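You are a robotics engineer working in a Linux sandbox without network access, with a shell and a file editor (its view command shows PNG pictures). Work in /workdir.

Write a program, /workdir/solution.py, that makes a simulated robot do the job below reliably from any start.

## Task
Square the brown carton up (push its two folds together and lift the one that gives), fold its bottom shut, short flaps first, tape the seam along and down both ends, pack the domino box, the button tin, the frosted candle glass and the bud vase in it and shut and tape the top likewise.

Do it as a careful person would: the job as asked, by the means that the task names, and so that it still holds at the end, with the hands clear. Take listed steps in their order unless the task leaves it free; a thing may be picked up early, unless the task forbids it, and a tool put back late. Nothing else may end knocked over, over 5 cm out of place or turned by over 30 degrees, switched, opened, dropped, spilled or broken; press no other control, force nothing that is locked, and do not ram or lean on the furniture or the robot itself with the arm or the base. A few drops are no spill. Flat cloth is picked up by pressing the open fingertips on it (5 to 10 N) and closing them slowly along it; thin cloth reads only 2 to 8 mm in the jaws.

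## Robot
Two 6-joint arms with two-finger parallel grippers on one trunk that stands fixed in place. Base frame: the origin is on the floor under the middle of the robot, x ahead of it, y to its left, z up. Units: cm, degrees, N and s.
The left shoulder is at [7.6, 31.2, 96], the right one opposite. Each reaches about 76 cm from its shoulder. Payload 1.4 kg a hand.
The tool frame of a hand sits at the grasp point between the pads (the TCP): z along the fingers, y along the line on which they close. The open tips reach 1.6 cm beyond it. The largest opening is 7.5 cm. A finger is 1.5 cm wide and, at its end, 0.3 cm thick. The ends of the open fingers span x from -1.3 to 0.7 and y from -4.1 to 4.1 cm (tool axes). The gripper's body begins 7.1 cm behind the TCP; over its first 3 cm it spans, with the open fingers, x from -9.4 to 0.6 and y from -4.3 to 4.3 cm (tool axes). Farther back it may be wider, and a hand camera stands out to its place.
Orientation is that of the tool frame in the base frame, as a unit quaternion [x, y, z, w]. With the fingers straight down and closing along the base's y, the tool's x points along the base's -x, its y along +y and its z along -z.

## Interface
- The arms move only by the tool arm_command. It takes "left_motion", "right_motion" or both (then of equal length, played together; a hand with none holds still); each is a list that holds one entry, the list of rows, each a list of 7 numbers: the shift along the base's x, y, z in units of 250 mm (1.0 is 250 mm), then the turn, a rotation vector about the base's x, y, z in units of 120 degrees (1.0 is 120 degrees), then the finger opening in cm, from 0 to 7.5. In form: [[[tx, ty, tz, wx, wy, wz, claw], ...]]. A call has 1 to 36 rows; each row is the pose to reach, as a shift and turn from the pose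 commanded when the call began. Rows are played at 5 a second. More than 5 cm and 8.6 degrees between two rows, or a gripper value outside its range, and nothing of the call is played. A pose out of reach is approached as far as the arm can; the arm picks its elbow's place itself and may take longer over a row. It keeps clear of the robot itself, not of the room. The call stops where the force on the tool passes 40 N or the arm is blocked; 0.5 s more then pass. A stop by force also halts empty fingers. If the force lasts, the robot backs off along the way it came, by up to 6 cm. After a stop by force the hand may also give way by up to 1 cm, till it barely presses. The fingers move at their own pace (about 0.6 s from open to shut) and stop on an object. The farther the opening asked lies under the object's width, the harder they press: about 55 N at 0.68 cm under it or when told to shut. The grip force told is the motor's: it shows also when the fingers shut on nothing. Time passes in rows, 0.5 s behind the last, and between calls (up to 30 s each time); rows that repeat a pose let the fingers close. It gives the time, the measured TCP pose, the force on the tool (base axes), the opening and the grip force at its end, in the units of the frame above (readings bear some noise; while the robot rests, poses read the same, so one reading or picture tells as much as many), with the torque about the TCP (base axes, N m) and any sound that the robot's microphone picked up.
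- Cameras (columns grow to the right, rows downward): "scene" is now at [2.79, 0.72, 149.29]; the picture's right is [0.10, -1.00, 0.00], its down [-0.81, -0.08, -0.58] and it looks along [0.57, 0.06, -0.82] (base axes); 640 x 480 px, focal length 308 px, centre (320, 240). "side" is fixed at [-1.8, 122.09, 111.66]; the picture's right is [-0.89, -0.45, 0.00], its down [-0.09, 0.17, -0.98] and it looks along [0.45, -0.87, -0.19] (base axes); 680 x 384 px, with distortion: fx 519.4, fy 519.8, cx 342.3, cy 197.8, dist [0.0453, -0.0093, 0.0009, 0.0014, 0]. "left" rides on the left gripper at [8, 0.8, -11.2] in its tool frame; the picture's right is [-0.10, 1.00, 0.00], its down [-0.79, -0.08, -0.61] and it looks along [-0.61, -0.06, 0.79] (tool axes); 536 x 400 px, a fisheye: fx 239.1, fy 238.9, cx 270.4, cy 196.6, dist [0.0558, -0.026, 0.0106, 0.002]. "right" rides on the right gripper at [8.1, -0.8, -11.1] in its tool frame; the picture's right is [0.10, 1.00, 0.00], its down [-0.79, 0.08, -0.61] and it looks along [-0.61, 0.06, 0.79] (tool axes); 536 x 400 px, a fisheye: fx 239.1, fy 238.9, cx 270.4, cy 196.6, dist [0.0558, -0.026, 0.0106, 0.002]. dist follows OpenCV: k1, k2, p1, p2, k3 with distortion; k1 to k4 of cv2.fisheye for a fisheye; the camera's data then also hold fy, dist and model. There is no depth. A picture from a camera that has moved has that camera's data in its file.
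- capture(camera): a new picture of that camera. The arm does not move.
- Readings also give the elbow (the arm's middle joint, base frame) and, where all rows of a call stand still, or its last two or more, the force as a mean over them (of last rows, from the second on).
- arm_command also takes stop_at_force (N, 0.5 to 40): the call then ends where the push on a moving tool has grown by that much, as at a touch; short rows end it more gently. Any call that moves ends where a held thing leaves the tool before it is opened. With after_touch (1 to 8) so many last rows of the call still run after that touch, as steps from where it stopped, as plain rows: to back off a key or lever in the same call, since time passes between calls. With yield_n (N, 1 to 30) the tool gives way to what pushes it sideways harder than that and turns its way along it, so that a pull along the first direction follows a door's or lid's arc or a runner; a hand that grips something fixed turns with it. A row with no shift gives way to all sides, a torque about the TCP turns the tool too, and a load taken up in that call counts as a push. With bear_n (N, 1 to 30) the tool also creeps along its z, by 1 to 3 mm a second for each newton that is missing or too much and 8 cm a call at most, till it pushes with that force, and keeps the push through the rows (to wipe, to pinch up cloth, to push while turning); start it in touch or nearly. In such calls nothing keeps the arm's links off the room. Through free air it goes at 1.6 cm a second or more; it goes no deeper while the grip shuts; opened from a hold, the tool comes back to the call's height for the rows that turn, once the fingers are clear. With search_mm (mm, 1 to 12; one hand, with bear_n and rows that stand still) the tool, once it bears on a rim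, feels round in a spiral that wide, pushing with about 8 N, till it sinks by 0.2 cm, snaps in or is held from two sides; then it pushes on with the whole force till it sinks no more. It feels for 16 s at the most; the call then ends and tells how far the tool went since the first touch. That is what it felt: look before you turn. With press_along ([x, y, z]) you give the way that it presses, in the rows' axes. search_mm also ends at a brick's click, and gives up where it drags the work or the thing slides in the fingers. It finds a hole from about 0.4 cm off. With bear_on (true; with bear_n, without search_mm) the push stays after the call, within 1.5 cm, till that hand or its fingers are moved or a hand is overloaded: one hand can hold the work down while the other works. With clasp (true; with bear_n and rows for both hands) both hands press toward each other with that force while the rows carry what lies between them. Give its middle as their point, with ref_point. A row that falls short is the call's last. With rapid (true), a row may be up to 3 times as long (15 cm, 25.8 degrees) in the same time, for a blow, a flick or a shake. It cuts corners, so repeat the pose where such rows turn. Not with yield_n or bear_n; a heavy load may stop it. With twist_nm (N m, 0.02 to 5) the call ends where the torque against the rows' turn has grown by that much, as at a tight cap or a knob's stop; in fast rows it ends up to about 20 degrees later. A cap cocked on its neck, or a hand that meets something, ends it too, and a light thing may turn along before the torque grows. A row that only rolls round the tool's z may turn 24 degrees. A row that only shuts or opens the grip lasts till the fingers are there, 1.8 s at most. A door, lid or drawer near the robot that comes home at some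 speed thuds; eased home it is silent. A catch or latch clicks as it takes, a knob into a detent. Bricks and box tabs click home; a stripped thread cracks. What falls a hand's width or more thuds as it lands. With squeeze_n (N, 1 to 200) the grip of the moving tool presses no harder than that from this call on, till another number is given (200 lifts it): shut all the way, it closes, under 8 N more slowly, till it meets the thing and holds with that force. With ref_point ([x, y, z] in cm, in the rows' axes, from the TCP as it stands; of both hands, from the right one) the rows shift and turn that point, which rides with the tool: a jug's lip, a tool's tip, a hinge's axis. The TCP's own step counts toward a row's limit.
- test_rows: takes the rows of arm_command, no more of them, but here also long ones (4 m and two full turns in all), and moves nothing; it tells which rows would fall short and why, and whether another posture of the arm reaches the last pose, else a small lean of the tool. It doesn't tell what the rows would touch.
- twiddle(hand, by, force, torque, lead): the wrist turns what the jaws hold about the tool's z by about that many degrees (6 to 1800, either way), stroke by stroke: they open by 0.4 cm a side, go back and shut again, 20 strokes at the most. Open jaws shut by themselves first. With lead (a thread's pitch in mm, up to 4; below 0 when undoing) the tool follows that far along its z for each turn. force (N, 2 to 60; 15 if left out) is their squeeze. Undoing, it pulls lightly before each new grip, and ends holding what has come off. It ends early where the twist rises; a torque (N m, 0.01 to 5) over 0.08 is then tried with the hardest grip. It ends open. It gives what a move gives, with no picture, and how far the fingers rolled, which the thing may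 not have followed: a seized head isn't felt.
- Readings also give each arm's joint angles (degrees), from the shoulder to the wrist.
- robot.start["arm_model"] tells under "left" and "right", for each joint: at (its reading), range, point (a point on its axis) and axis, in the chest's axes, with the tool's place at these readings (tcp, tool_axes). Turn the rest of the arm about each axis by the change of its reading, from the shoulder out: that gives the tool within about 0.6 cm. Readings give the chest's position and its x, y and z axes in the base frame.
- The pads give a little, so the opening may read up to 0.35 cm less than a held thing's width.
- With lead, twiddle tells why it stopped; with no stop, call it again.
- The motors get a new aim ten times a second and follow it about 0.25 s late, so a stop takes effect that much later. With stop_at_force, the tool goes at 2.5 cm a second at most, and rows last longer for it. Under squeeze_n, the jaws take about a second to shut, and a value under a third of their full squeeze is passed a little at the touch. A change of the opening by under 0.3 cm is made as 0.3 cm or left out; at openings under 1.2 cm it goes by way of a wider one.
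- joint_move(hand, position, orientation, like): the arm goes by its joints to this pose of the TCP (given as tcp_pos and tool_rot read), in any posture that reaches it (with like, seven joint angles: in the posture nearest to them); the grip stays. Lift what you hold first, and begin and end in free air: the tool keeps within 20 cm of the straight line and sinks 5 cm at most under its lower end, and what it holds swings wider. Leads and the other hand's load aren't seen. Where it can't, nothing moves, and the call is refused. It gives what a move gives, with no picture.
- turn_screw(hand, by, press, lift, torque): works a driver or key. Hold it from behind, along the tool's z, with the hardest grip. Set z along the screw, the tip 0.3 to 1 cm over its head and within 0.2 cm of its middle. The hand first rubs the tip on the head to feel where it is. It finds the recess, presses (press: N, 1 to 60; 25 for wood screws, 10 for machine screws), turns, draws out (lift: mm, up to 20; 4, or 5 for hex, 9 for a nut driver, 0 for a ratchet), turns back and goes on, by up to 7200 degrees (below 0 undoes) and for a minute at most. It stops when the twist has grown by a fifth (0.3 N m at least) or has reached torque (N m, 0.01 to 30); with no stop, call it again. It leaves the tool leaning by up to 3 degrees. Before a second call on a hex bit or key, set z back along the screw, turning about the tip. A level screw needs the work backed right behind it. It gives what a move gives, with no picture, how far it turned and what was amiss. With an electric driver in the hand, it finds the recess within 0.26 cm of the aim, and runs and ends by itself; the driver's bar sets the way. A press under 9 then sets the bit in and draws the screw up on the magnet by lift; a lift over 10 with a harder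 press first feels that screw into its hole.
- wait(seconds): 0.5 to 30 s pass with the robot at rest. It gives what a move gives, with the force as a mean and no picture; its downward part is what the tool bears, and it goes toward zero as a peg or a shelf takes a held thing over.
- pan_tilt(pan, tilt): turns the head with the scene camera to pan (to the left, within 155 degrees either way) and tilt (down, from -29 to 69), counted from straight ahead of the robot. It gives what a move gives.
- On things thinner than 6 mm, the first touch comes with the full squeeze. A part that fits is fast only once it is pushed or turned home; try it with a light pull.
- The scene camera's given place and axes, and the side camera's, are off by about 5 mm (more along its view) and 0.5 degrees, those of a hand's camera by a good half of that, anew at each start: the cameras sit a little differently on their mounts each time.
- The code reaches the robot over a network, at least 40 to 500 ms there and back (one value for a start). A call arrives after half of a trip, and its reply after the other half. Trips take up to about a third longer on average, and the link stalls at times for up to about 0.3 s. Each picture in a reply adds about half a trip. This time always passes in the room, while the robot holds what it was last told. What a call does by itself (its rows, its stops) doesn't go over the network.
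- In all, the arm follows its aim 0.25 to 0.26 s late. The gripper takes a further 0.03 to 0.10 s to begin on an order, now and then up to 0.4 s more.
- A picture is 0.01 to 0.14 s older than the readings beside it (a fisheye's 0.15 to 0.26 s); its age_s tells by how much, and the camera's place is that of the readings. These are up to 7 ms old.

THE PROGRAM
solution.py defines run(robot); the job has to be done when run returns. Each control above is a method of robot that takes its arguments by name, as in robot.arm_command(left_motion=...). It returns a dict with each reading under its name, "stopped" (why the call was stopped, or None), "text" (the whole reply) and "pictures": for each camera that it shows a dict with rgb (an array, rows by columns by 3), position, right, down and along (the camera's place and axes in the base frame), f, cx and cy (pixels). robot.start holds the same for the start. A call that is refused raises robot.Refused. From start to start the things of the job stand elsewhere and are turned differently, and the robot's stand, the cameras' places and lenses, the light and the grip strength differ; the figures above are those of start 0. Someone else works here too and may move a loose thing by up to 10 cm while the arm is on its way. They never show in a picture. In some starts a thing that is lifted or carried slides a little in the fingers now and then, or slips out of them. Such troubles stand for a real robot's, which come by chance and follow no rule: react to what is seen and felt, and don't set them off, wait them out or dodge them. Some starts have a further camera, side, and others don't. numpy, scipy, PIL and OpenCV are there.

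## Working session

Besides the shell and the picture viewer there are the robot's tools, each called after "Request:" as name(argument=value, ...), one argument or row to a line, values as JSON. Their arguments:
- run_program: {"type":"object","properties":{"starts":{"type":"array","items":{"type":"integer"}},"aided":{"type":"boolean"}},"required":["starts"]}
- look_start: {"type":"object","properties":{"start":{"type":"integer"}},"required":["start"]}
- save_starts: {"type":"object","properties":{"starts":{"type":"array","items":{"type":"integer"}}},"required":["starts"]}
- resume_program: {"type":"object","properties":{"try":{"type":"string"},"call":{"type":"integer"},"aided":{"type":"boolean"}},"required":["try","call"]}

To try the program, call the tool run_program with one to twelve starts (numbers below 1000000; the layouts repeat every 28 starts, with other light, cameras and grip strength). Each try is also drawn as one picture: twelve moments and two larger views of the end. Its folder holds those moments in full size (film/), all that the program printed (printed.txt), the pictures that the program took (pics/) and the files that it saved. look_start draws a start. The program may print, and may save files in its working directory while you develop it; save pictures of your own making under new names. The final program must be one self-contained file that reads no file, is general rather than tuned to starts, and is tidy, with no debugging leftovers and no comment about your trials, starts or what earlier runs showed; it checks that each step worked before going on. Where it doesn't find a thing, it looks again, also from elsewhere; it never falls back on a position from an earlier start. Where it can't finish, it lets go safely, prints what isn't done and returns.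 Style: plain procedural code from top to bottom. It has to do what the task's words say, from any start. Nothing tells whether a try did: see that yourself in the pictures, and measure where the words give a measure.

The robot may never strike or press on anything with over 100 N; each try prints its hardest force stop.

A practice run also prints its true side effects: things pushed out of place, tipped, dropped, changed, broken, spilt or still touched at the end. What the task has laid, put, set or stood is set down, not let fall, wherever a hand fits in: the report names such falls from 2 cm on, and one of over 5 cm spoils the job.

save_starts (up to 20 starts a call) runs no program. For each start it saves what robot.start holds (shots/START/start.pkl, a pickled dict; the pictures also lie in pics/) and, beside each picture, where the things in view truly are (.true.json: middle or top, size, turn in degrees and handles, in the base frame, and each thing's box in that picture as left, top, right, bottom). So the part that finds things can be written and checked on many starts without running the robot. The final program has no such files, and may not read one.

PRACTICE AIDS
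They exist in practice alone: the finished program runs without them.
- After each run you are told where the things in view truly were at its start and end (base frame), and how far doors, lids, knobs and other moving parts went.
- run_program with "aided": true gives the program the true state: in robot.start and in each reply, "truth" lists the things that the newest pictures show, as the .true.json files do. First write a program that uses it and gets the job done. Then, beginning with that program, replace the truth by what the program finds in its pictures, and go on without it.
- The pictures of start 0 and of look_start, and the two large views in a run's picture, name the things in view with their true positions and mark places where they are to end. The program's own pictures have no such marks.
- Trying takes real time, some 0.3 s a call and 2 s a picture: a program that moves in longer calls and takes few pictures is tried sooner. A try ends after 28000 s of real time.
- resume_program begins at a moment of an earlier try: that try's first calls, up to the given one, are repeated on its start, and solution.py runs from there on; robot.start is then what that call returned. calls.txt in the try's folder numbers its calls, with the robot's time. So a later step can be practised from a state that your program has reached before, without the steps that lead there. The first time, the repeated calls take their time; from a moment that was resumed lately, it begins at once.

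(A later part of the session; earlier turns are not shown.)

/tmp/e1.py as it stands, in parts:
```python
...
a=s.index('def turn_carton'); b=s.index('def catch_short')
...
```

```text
truly, parts that move: brown carton front bottom flap turns from 90 (shut) to 0 (open) degrees: 0 at the start, -4.8 to 90.4 on the way, 90 at the end; brown carton left bottom flap turns from 90 (shut) to 0 (open) degrees: 0 at the start, 0 to 171.1 on the way, 89.7 at the end; brown carton back bottom flap turns from 90 (shut) to 0 (open) degrees: 0 at the start, -9.8 to 90.4 on the way, 90 at the end; brown carton left wall turns from 90 (shut) to 0 (open) degrees: 2 at the start, 2 to 128.1 on the way, 88.7 at the end; brown carton back wall turns from 90 (shut) to 0 (open) degrees: 178 at the start, 51.9 to 178 on the way, 91.3 at the end; brown carton left top flap turns from 90 (shut) to 0 (open) degrees: 0 at the start, -5.8 to 138 on the way, 90 at the end; brown carton front top flap turns from 90 (shut) to 0 (open) degrees: 0 at the start, -7.5 to 90.3 on the way, 90.3 at the end; brown carton back top flap turns from 90 (shut) to 0 (open) degrees: 0 at the start, -1.2 to 90.3 on the way, 90.3 at the end
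The carton is packed and taped shut.

start 345: the program ran to its end; ended at 1405 s after 717 calls; force stops 0; side effects: none; picture: runs/153_start345/film.png
truly, at the start (base frame, cm): domino box middle [63.1, 34.8, 75.7], turned -136.0 degrees; brown carton inside top [39.5, 4.7, 81.8], turned -82.0 degrees; button tin middle [67.3, 9.0, 75.7], turned 12.0 degrees; frosted candle glass middle [65.8, -6.9, 77.2], turned 120.0 degrees; bud vase middle [49.0, -24.7, 77.6], turned -51.0 degrees; brown carton back bottom flap middle [37.1, -10.8, 75.1], turned to 0.0 degrees (shut 90.0, open 0.0); tall shaker middle [41.5, 26.0, 78.7], turned -81.0 degrees; brown carton back wall middle [45.9, -9.6, 75.1], turned to 178.0 degrees (shut 90.0, open 0.0); brown carton left bottom flap middle [35.0, 7.6, 74.8], turned to 0.0 degrees (shut 90.0, open 0.0); brown carton front bottom flap middle [35.1, 4.1, 74.2], turned to 0.0 degrees (shut 90.0, open 0.0); short shaker middle [37.5, 40.0, 76.7], turned -101.0 degrees; brown carton left wall middle [43.4, 8.8, 74.8], turned to 2.0 degrees (shut 90.0, open 0.0); brown carton back top flap middle [54.7, -8.3, 75.1], turned to 0.0 degrees (shut 90.0, open 0.0); brown carton left top flap middle [51.8, 9.9, 74.8], turned to 0.0 degrees (shut 90.0, open 0.0); brown carton front top flap middle [52.7, 6.5, 74.2], turned to 0.0 degrees (shut 90.0, open 0.0); red tape gun middle [49.9, -40.8, 76.9], turned 6.0 degrees
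truly, at the end (base frame, cm): brown carton middle [41.2, -4.6, 79.2], turned 167.0 degrees; domino box middle [45.4, 6.6, 76.3], turned 169.0 degrees; brown carton inside top [42.9, 2.9, 74.8], turned 167.0 degrees; button tin middle [43.5, -0.5, 76.3], turned -12.0 degrees; frosted candle glass middle [34.6, 2.1, 77.9], turned -118.0 degrees; short shaker middle [37.5, 40.0, 76.7], turned -101.0 degrees; tall shaker middle [41.5, 26.0, 78.7], turned -81.0 degrees; red tape gun middle [49.5, -40.4, 76.9], turned 6.0 degrees; brown carton back top flap middle [43.4, 6.7, 84.3], turned to 90.3 degrees (shut 90.0, open 0.0); brown carton right top flap middle [35.6, 4.7, 83.9], turned to 90.0 degrees (shut 90.0, open 0.0); brown carton back wall middle [44.3, 10.5, 79.2], turned to 91.4 degrees (shut 90.0, open 0.0)
truly, parts that move: brown carton back bottom flap turns from 90 (shut) to 0 (open) degrees: 0 at the start, -5.5 to 90.4 on the way, 90 at the end; brown carton back wall turns from 90 (shut) to 0 (open) degrees: 178 at the start, 50.5 to 178 on the way, 91.4 at the end; brown carton left bottom flap turns from 90 (shut) to 0 (open) degrees: 0 at the start, 0 to 171.1 on the way, 89.7 at the end; brown carton front bottom flap turns from 90 (shut) to 0 (open) degrees: 0 at the start, -6.1 to 90.4 on the way, 90 at the end; brown carton left wall turns from 90 (shut) to 0 (open) degrees: 2 at the start, 2 to 129.5 on the way, 88.6 at the end; brown carton back top flap turns from 90 (shut) to 0 (open) degrees: 0 at the start, -0.9 to 90.3 on the way, 90.3 at the end; brown carton left top flap turns from 90 (shut) to 0 (open) degrees: 0 at the start, -5.6 to 137.9 on the way, 90 at the end; brown carton front top flap turns from 90 (shut) to 0 (open) degrees: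 0 at the start, -18.2 to 90.3 on the way, 90.3 at the end
Trouble: the button tin is not where it was
Trouble: stopped in row 1 (left hand): the held thing left the tool; the commanded pose is now the measured one
The carton is packed and taped shut.

start 347: the program ran to its end; ended at 1200 s after 704 calls; force stops 0; side effects: none; picture: runs/153_start347/film.png
truly, at the start (base frame, cm): brown carton middle [44.5, 5.5, 74.2], turned -90.0 degrees; domino box middle [62.5, 42.6, 75.7], turned -31.0 degrees; brown carton inside top [40.0, 5.5, 81.8], turned -90.0 degrees; button tin middle [64.8, 2.6, 75.7], turned 48.0 degrees; frosted candle glass middle [64.9, -15.9, 77.2], turned -169.0 degrees; bud vase middle [55.8, -23.1, 77.6], turned -168.0 degrees; brown carton left bottom flap middle [36.0, 9.0, 74.8], turned to 0.0 degrees (shut 90.0, open 0.0); tall shaker middle [41.5, 26.0, 78.7], turned -81.0 degrees; brown carton front bottom flap middle [35.6, 5.5, 74.2], turned to 0.0 degrees (shut 90.0, open 0.0); brown carton left wall middle [44.5, 9.0, 74.8], turned to 2.0 degrees (shut 90.0, open 0.0); brown carton left top flap middle [53.0, 9.0, 74.8], turned to 0.0 degrees (shut 90.0, open 0.0); red tape gun middle [49.9, -40.8, 76.9], turned 6.0 degrees; brown carton back bottom flap middle [35.6, -9.5, 75.1], turned to 0.0 degrees (shut 90.0, open 0.0); short shaker middle [37.5, 40.0, 76.7], turned -101.0 degrees; brown carton front top flap middle [53.4, 5.5, 74.2], turned to 0.0 degrees (shut 90.0, open 0.0); brown carton back wall middle [44.5, -9.5, 75.1], turned to 178.0 degrees (shut 90.0, open 0.0)
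truly, at the end (base frame, cm): brown carton middle [41.2, -5.5, 79.2], turned 167.0 degrees; domino box middle [45.7, 5.5, 76.3], turned -11.0 degrees; brown carton inside top [43.0, 1.9, 74.8], turned 167.0 degrees; button tin middle [43.4, -1.5, 76.3], turned -11.0 degrees; frosted candle glass middle [34.9, 1.2, 77.9], turned -49.0 degrees; bud vase middle [35.5, 8.7, 78.3], turned -1.0 degrees; short shaker middle [37.5, 40.0, 76.7], turned -101.0 degrees; tall shaker middle [41.5, 26.0, 78.7], turned -81.0 degrees; red tape gun middle [50.2, -40.3, 76.9], turned 5.0 degrees; brown carton back top flap middle [43.5, 5.8, 84.3], turned to 90.3 degrees (shut 90.0, open 0.0); brown carton back wall middle [44.4, 9.5, 79.2], turned to 91.2 degrees (shut 90.0, open 0.0); brown carton right top flap middle [35.6, 3.7, 83.9], turned to 90.0 degrees (shut 90.0, open 0.0)
truly, parts that move: brown carton left bottom flap turns from 90 (shut) to 0 (open) degrees: 0 at the start, 0 to 170.5 on the way, 89.7 at the end; brown carton front bottom flap turns from 90 (shut) to 0 (open) degrees: 0 at the start, -6.8 to 90.4 on the way, 90 at the end; brown carton left wall turns from 90 (shut) to 0 (open) degrees: 2 at the start, 2 to 126.3 on the way, 88.8 at the end; brown carton left top flap turns from 90 (shut) to 0 (open) degrees: 0 at the start, -5.7 to 137.8 on the way, 90 at the end; brown carton back bottom flap turns from 90 (shut) to 0 (open) degrees: 0 at the start, -7 to 90.3 on the way, 90 at the end; brown carton front top flap turns from 90 (shut) to 0 (open) degrees: 0 at the start, -14.6 to 90.3 on the way, 90.3 at the end; brown carton back wall turns from 90 (shut) to 0 (open) degrees: 178 at the start, 53.7 to 178 on the way, 91.2 at the end; brown carton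 right bottom flap turns from 90 (shut) to 0 (open) degrees: -0 at the start, -0 to 161.9 on the way, 89.7 at the end
Trouble: the bud vase is not where it was
The carton is packed and taped shut.

start 348: the program ran to its end; ended at 1330 s after 686 calls; force stops 0; side effects: none; picture: runs/153_start348/film.png
truly, at the start (base frame, cm): brown carton middle [47.5, -5.3, 74.2], turned -76.0 degrees; domino box middle [63.3, 32.9, 75.7], turned -40.0 degrees; brown carton inside top [43.2, -6.4, 81.8], turned -76.0 degrees; button tin middle [60.3, 17.9, 75.7], turned -137.0 degrees; frosted candle glass middle [71.1, -24.0, 77.2], turned -95.0 degrees; bud vase middle [70.8, -14.0, 77.6], turned -142.0 degrees; short shaker middle [42.5, 35.0, 76.7], turned -101.0 degrees; brown carton right bottom flap middle [44.0, -25.3, 74.4], turned to -0.0 degrees (shut 90.0, open 0.0); tall shaker middle [46.5, 21.0, 78.7], turned -81.0 degrees; brown carton back bottom flap middle [42.7, -22.0, 75.1], turned to 0.0 degrees (shut 90.0, open 0.0); red tape gun middle [54.9, -45.8, 76.9], turned 6.0 degrees; brown carton back wall middle [51.3, -19.8, 75.1], turned to 178.0 degrees (shut 90.0, open 0.0)
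truly, at the end (base frame, cm): brown carton middle [43.5, -5.9, 79.2], turned 168.0 degrees; domino box middle [48.2, 5.1, 76.3], turned -13.0 degrees; brown carton inside top [45.1, 1.6, 74.8], turned 168.0 degrees; button tin middle [45.9, -1.8, 76.3], turned 168.0 degrees; frosted candle glass middle [37.0, 0.5, 77.9], turned 62.0 degrees; bud vase middle [37.7, 8.3, 78.3], turned 7.0 degrees; short shaker middle [42.5, 35.0, 76.7], turned -101.0 degrees; tall shaker middle [46.5, 21.0, 78.7], turned -81.0 degrees; red tape gun middle [54.6, -45.6, 76.9], turned 7.0 degrees
truly, parts that move: brown carton right bottom flap turns from 90 (shut) to 0 (open) degrees: -0 at the start, -0 to 163 on the way, 89.8 at the end; brown carton back bottom flap turns from 90 (shut) to 0 (open) degrees: 0 at the start, -5.3 to 90.4 on the way, 90 at the end; brown carton back wall turns from 90 (shut) to 0 (open) degrees: 178 at the start, 51.5 to 178 on the way, 91.4 at the end; brown carton left wall turns from 90 (shut) to 0 (open) degrees: 2 at the start, 2 to 128.5 on the way, 88.6 at the end; brown carton left bottom flap turns from 90 (shut) to 0 (open) degrees: 0 at the start, 0 to 171.4 on the way, 89.7 at the end; brown carton left top flap turns from 90 (shut) to 0 (open) degrees: 0 at the start, -5.5 to 138.6 on the way, 90 at the end; brown carton front top flap turns from 90 (shut) to 0 (open) degrees: 0 at the start, -6.7 to 90.3 on the way, 90.3 at the end; brown carton front bottom flap turns from 90 (shut) to 0 (open) degrees: 0 at the start, -7.5 to 90.4 on the way, 90 at the end
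Trouble: the domino box is not where it was
The carton is packed and taped shut.

start 349: the program ran to its end; ended at 1179 s after 676 calls; force stops 0; side effects: none; picture: runs/153_start349/film.png
truly, at the start (base frame, cm): brown carton middle [49.2, -6.9, 74.2], turned -101.0 degrees; domino box middle [63.2, 26.3, 75.7], turned -28.0 degrees; brown carton inside top [44.8, -6.1, 81.8], turned -101.0 degrees; button tin middle [68.8, 7.1, 75.7], turned -26.0 degrees; frosted candle glass middle [69.7, -9.1, 77.2], turned -125.0 degrees; bud vase middle [68.3, -19.2, 77.6], turned 23.0 degrees; brown carton back bottom flap middle [37.7, -20.0, 75.1], turned to 0.0 degrees (shut 90.0, open 0.0); brown carton back wall middle [46.4, -21.6, 75.1], turned to 178.0 degrees (shut 90.0, open 0.0); brown carton front bottom flap middle [40.5, -5.2, 74.2], turned to 0.0 degrees (shut 90.0, open 0.0); short shaker middle [42.5, 35.0, 76.7], turned -101.0 degrees; brown carton left bottom flap middle [41.5, -1.9, 74.8], turned to 0.0 degrees (shut 90.0, open 0.0); brown carton back top flap middle [55.1, -23.3, 75.1], turned to 0.0 degrees (shut 90.0, open 0.0); brown carton left wall middle [49.9, -3.5, 74.8], turned to 2.0 degrees (shut 90.0, open 0.0); brown carton front top flap middle [57.9, -8.6, 74.2], turned to 0.0 degrees (shut 90.0, open 0.0); brown carton left top flap middle [58.2, -5.0, 74.8], turned to 0.0 degrees (shut 90.0, open 0.0); tall shaker middle [46.5, 21.0, 78.7], turned -81.0 degrees
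truly, at the end (base frame, cm): brown carton middle [43.8, -5.1, 79.2], turned 167.0 degrees; domino box middle [48.3, 5.9, 76.3], turned -12.0 degrees; brown carton inside top [45.5, 2.3, 74.8], turned 167.0 degrees; button tin middle [45.9, -1.1, 76.3], turned -9.0 degrees; frosted candle glass middle [36.4, 0.3, 77.9], turned -40.0 degrees; bud vase middle [37.9, 8.8, 78.3], turned 145.0 degrees; short shaker middle [42.5, 35.0, 76.7], turned -101.0 degrees; tall shaker middle [46.5, 21.0, 78.7], turned -81.0 degrees; red tape gun middle [54.6, -45.9, 76.9], turned 6.0 degrees; brown carton right top flap middle [38.1, 4.1, 83.9], turned to 90.0 degrees (shut 90.0, open 0.0); brown carton back top flap middle [46.0, 6.2, 84.3], turned to 90.3 degrees (shut 90.0, open 0.0); brown carton back wall middle [46.9, 9.9, 79.2], turned to 91.4 degrees (shut 90.0, open 0.0)
truly, parts that move: brown carton back bottom flap turns from 90 (shut) to 0 (open) degrees: 0 at the start, -8.3 to 90.3 on the way, 90 at the end; brown carton back wall turns from 90 (shut) to 0 (open) degrees: 178 at the start, 52.6 to 178 on the way, 91.4 at the end; brown carton front bottom flap turns from 90 (shut) to 0 (open) degrees: 0 at the start, -6.6 to 90.3 on the way, 90 at the end; brown carton left bottom flap turns from 90 (shut) to 0 (open) degrees: 0 at the start, 0 to 170.7 on the way, 89.7 at the end; brown carton back top flap turns from 90 (shut) to 0 (open) degrees: 0 at the start, -0.8 to 90.3 on the way, 90.3 at the end; brown carton left wall turns from 90 (shut) to 0 (open) degrees: 2 at the start, 2 to 127.4 on the way, 88.6 at the end; brown carton front top flap turns from 90 (shut) to 0 (open) degrees: 0 at the start, -17.9 to 90.3 on the way, 90.3 at the end; brown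 carton left top flap turns from 90 (shut) to 0 (open) degrees: 0 at the start, -5.5 to 138.6 on the way, 90 at the end
Trouble: the domino box is not where it was
The carton is packed and taped shut.

start 350: the program ran to its end; ended at 1410 s after 708 calls; force stops 0; side effects: none; picture: runs/153_start350/film.png
truly, at the start (base frame, cm): brown carton middle [45.3, -4.1, 74.2], turned 10.0 degrees; domino box middle [54.1, 39.3, 75.7], turned 99.0 degrees; brown carton inside top [46.1, -8.4, 81.8], turned 10.0 degrees; button tin middle [53.9, 19.6, 75.7], turned -8.0 degrees; frosted candle glass middle [59.5, -23.2, 77.2], turned 123.0 degrees; bud vase middle [44.8, -22.7, 77.6], turned 128.0 degrees; short shaker middle [37.5, 40.0, 76.7], turned -101.0 degrees; tall shaker middle [41.5, 26.0, 78.7], turned -81.0 degrees; red tape gun middle [49.9, -40.8, 76.9], turned 6.0 degrees; brown carton left bottom flap middle [43.3, -13.0, 74.8], turned to 0.0 degrees (shut 90.0, open 0.0)
truly, at the end (base frame, cm): brown carton middle [42.4, -5.1, 79.2], turned 170.0 degrees; domino box middle [46.7, 6.1, 76.3], turned -10.0 degrees; brown carton inside top [43.7, 2.5, 74.8], turned 170.0 degrees; button tin middle [44.7, -0.8, 76.3], turned -10.0 degrees; frosted candle glass middle [35.7, 0.2, 77.9], turned -137.0 degrees; bud vase middle [35.6, 7.7, 78.3], turned 104.0 degrees; short shaker middle [37.5, 40.0, 76.7], turned -101.0 degrees; tall shaker middle [41.5, 26.0, 78.7], turned -81.0 degrees; red tape gun middle [50.2, -41.1, 76.9], turned 7.0 degrees; brown carton back top flap middle [44.1, 6.4, 84.3], turned to 90.3 degrees (shut 90.0, open 0.0); brown carton back wall middle [44.7, 10.1, 79.2], turned to 91.3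 degrees (shut 90.0, open 0.0); brown carton right top flap middle [36.3, 3.8, 83.9], turned to 90.0 degrees (shut 90.0, open 0.0)
truly, parts that move: brown carton left bottom flap turns from 90 (shut) to 0 (open) degrees: 0 at the start, 0 to 170 on the way, 89.7 at the end; brown carton left top flap turns from 90 (shut) to 0 (open) degrees: 0 at the start, -5.6 to 138.6 on the way, 90 at the end; brown carton front top flap turns from 90 (shut) to 0 (open) degrees: 0 at the start, -10.3 to 90.3 on the way, 90.3 at the end; brown carton back top flap turns from 90 (shut) to 0 (open) degrees: 0 at the start, -0.3 to 90.3 on the way, 90.3 at the end; brown carton right top flap turns from 90 (shut) to 0 (open) degrees: -0 at the start, -2.5 to 112.1 on the way, 90 at the end; brown carton left wall turns from 90 (shut) to 0 (open) degrees: 2 at the start, 2 to 125.7 on the way, 88.7 at the end; brown carton back wall turns from 90 (shut) to 0 (open) degrees: 178 at the start, 54.3 to 178 on the way, 91.3 at the end; brown carton front bottom flap turns from 90 (shut) to 0 (open) degrees: 0 at the start, -5.9 to 90.3 on the way, 90 at the end
The carton is packed and taped shut.
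```

```bash
cd /workdir; cmp solution.py runs/153_start350/solution.py && echo same; grep -h "left the tool" runs/153_start*/calls.txt | cut -c1-90; cat > t52.py <<'EOF'
import glob,cv2,numpy as np
rows=[]
for d in sorted(glob.glob('runs/153_start*')):
    fs=sorted(glob.glob(d+'/pics/*_scene.png'))
    ims=[cv2.imread(f)[175:300,245:370] for f in fs]
    def orange(im):
        h=cv2.cvtColor(im[30:105,25:90],cv2.COLOR_BGR2HSV).astype(int); return ((h[...,0]>8)&(h[...,0]<24)&(h[...,1]>150)&(h[...,2]>90)).sum()
    n=len(fs); k=max(range(n//3,n-25),key=lambda i:orange(ims[i]))
    t=np.hstack([ims[k],ims[n-17],ims[-1]]); t=cv2.resize(t,None,fx=1.25,fy=1.25,interpolation=cv2.INTER_CUBIC)
    t=(255*(t/255)**0.8).astype(np.uint8); cv2.putText(t,d[-3:],(2,14),0,0.5,(0,255,255),1); rows.append(t)
cv2.imwrite('v/a.png',np.vstack([np.hstack(rows[i:i+3]) for i in range(0,12,3)]))
EOF
./py t52.py
```

```text
same
```

View /workdir/v/a.png

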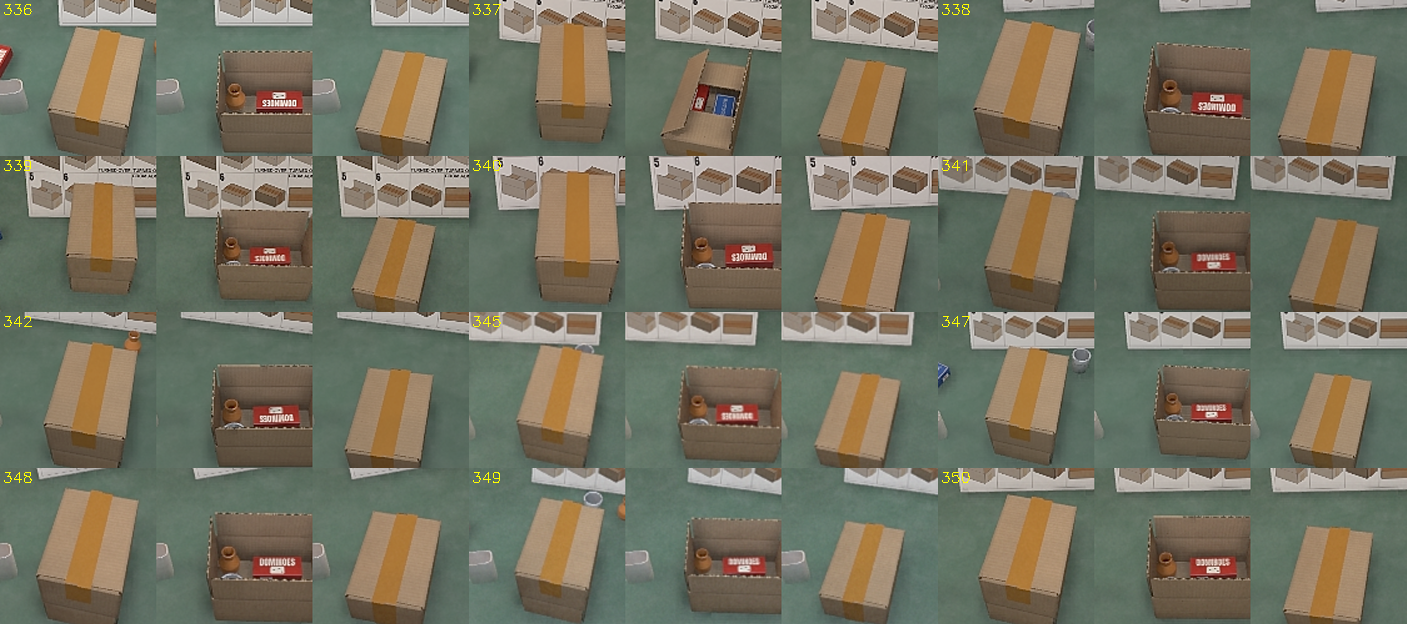

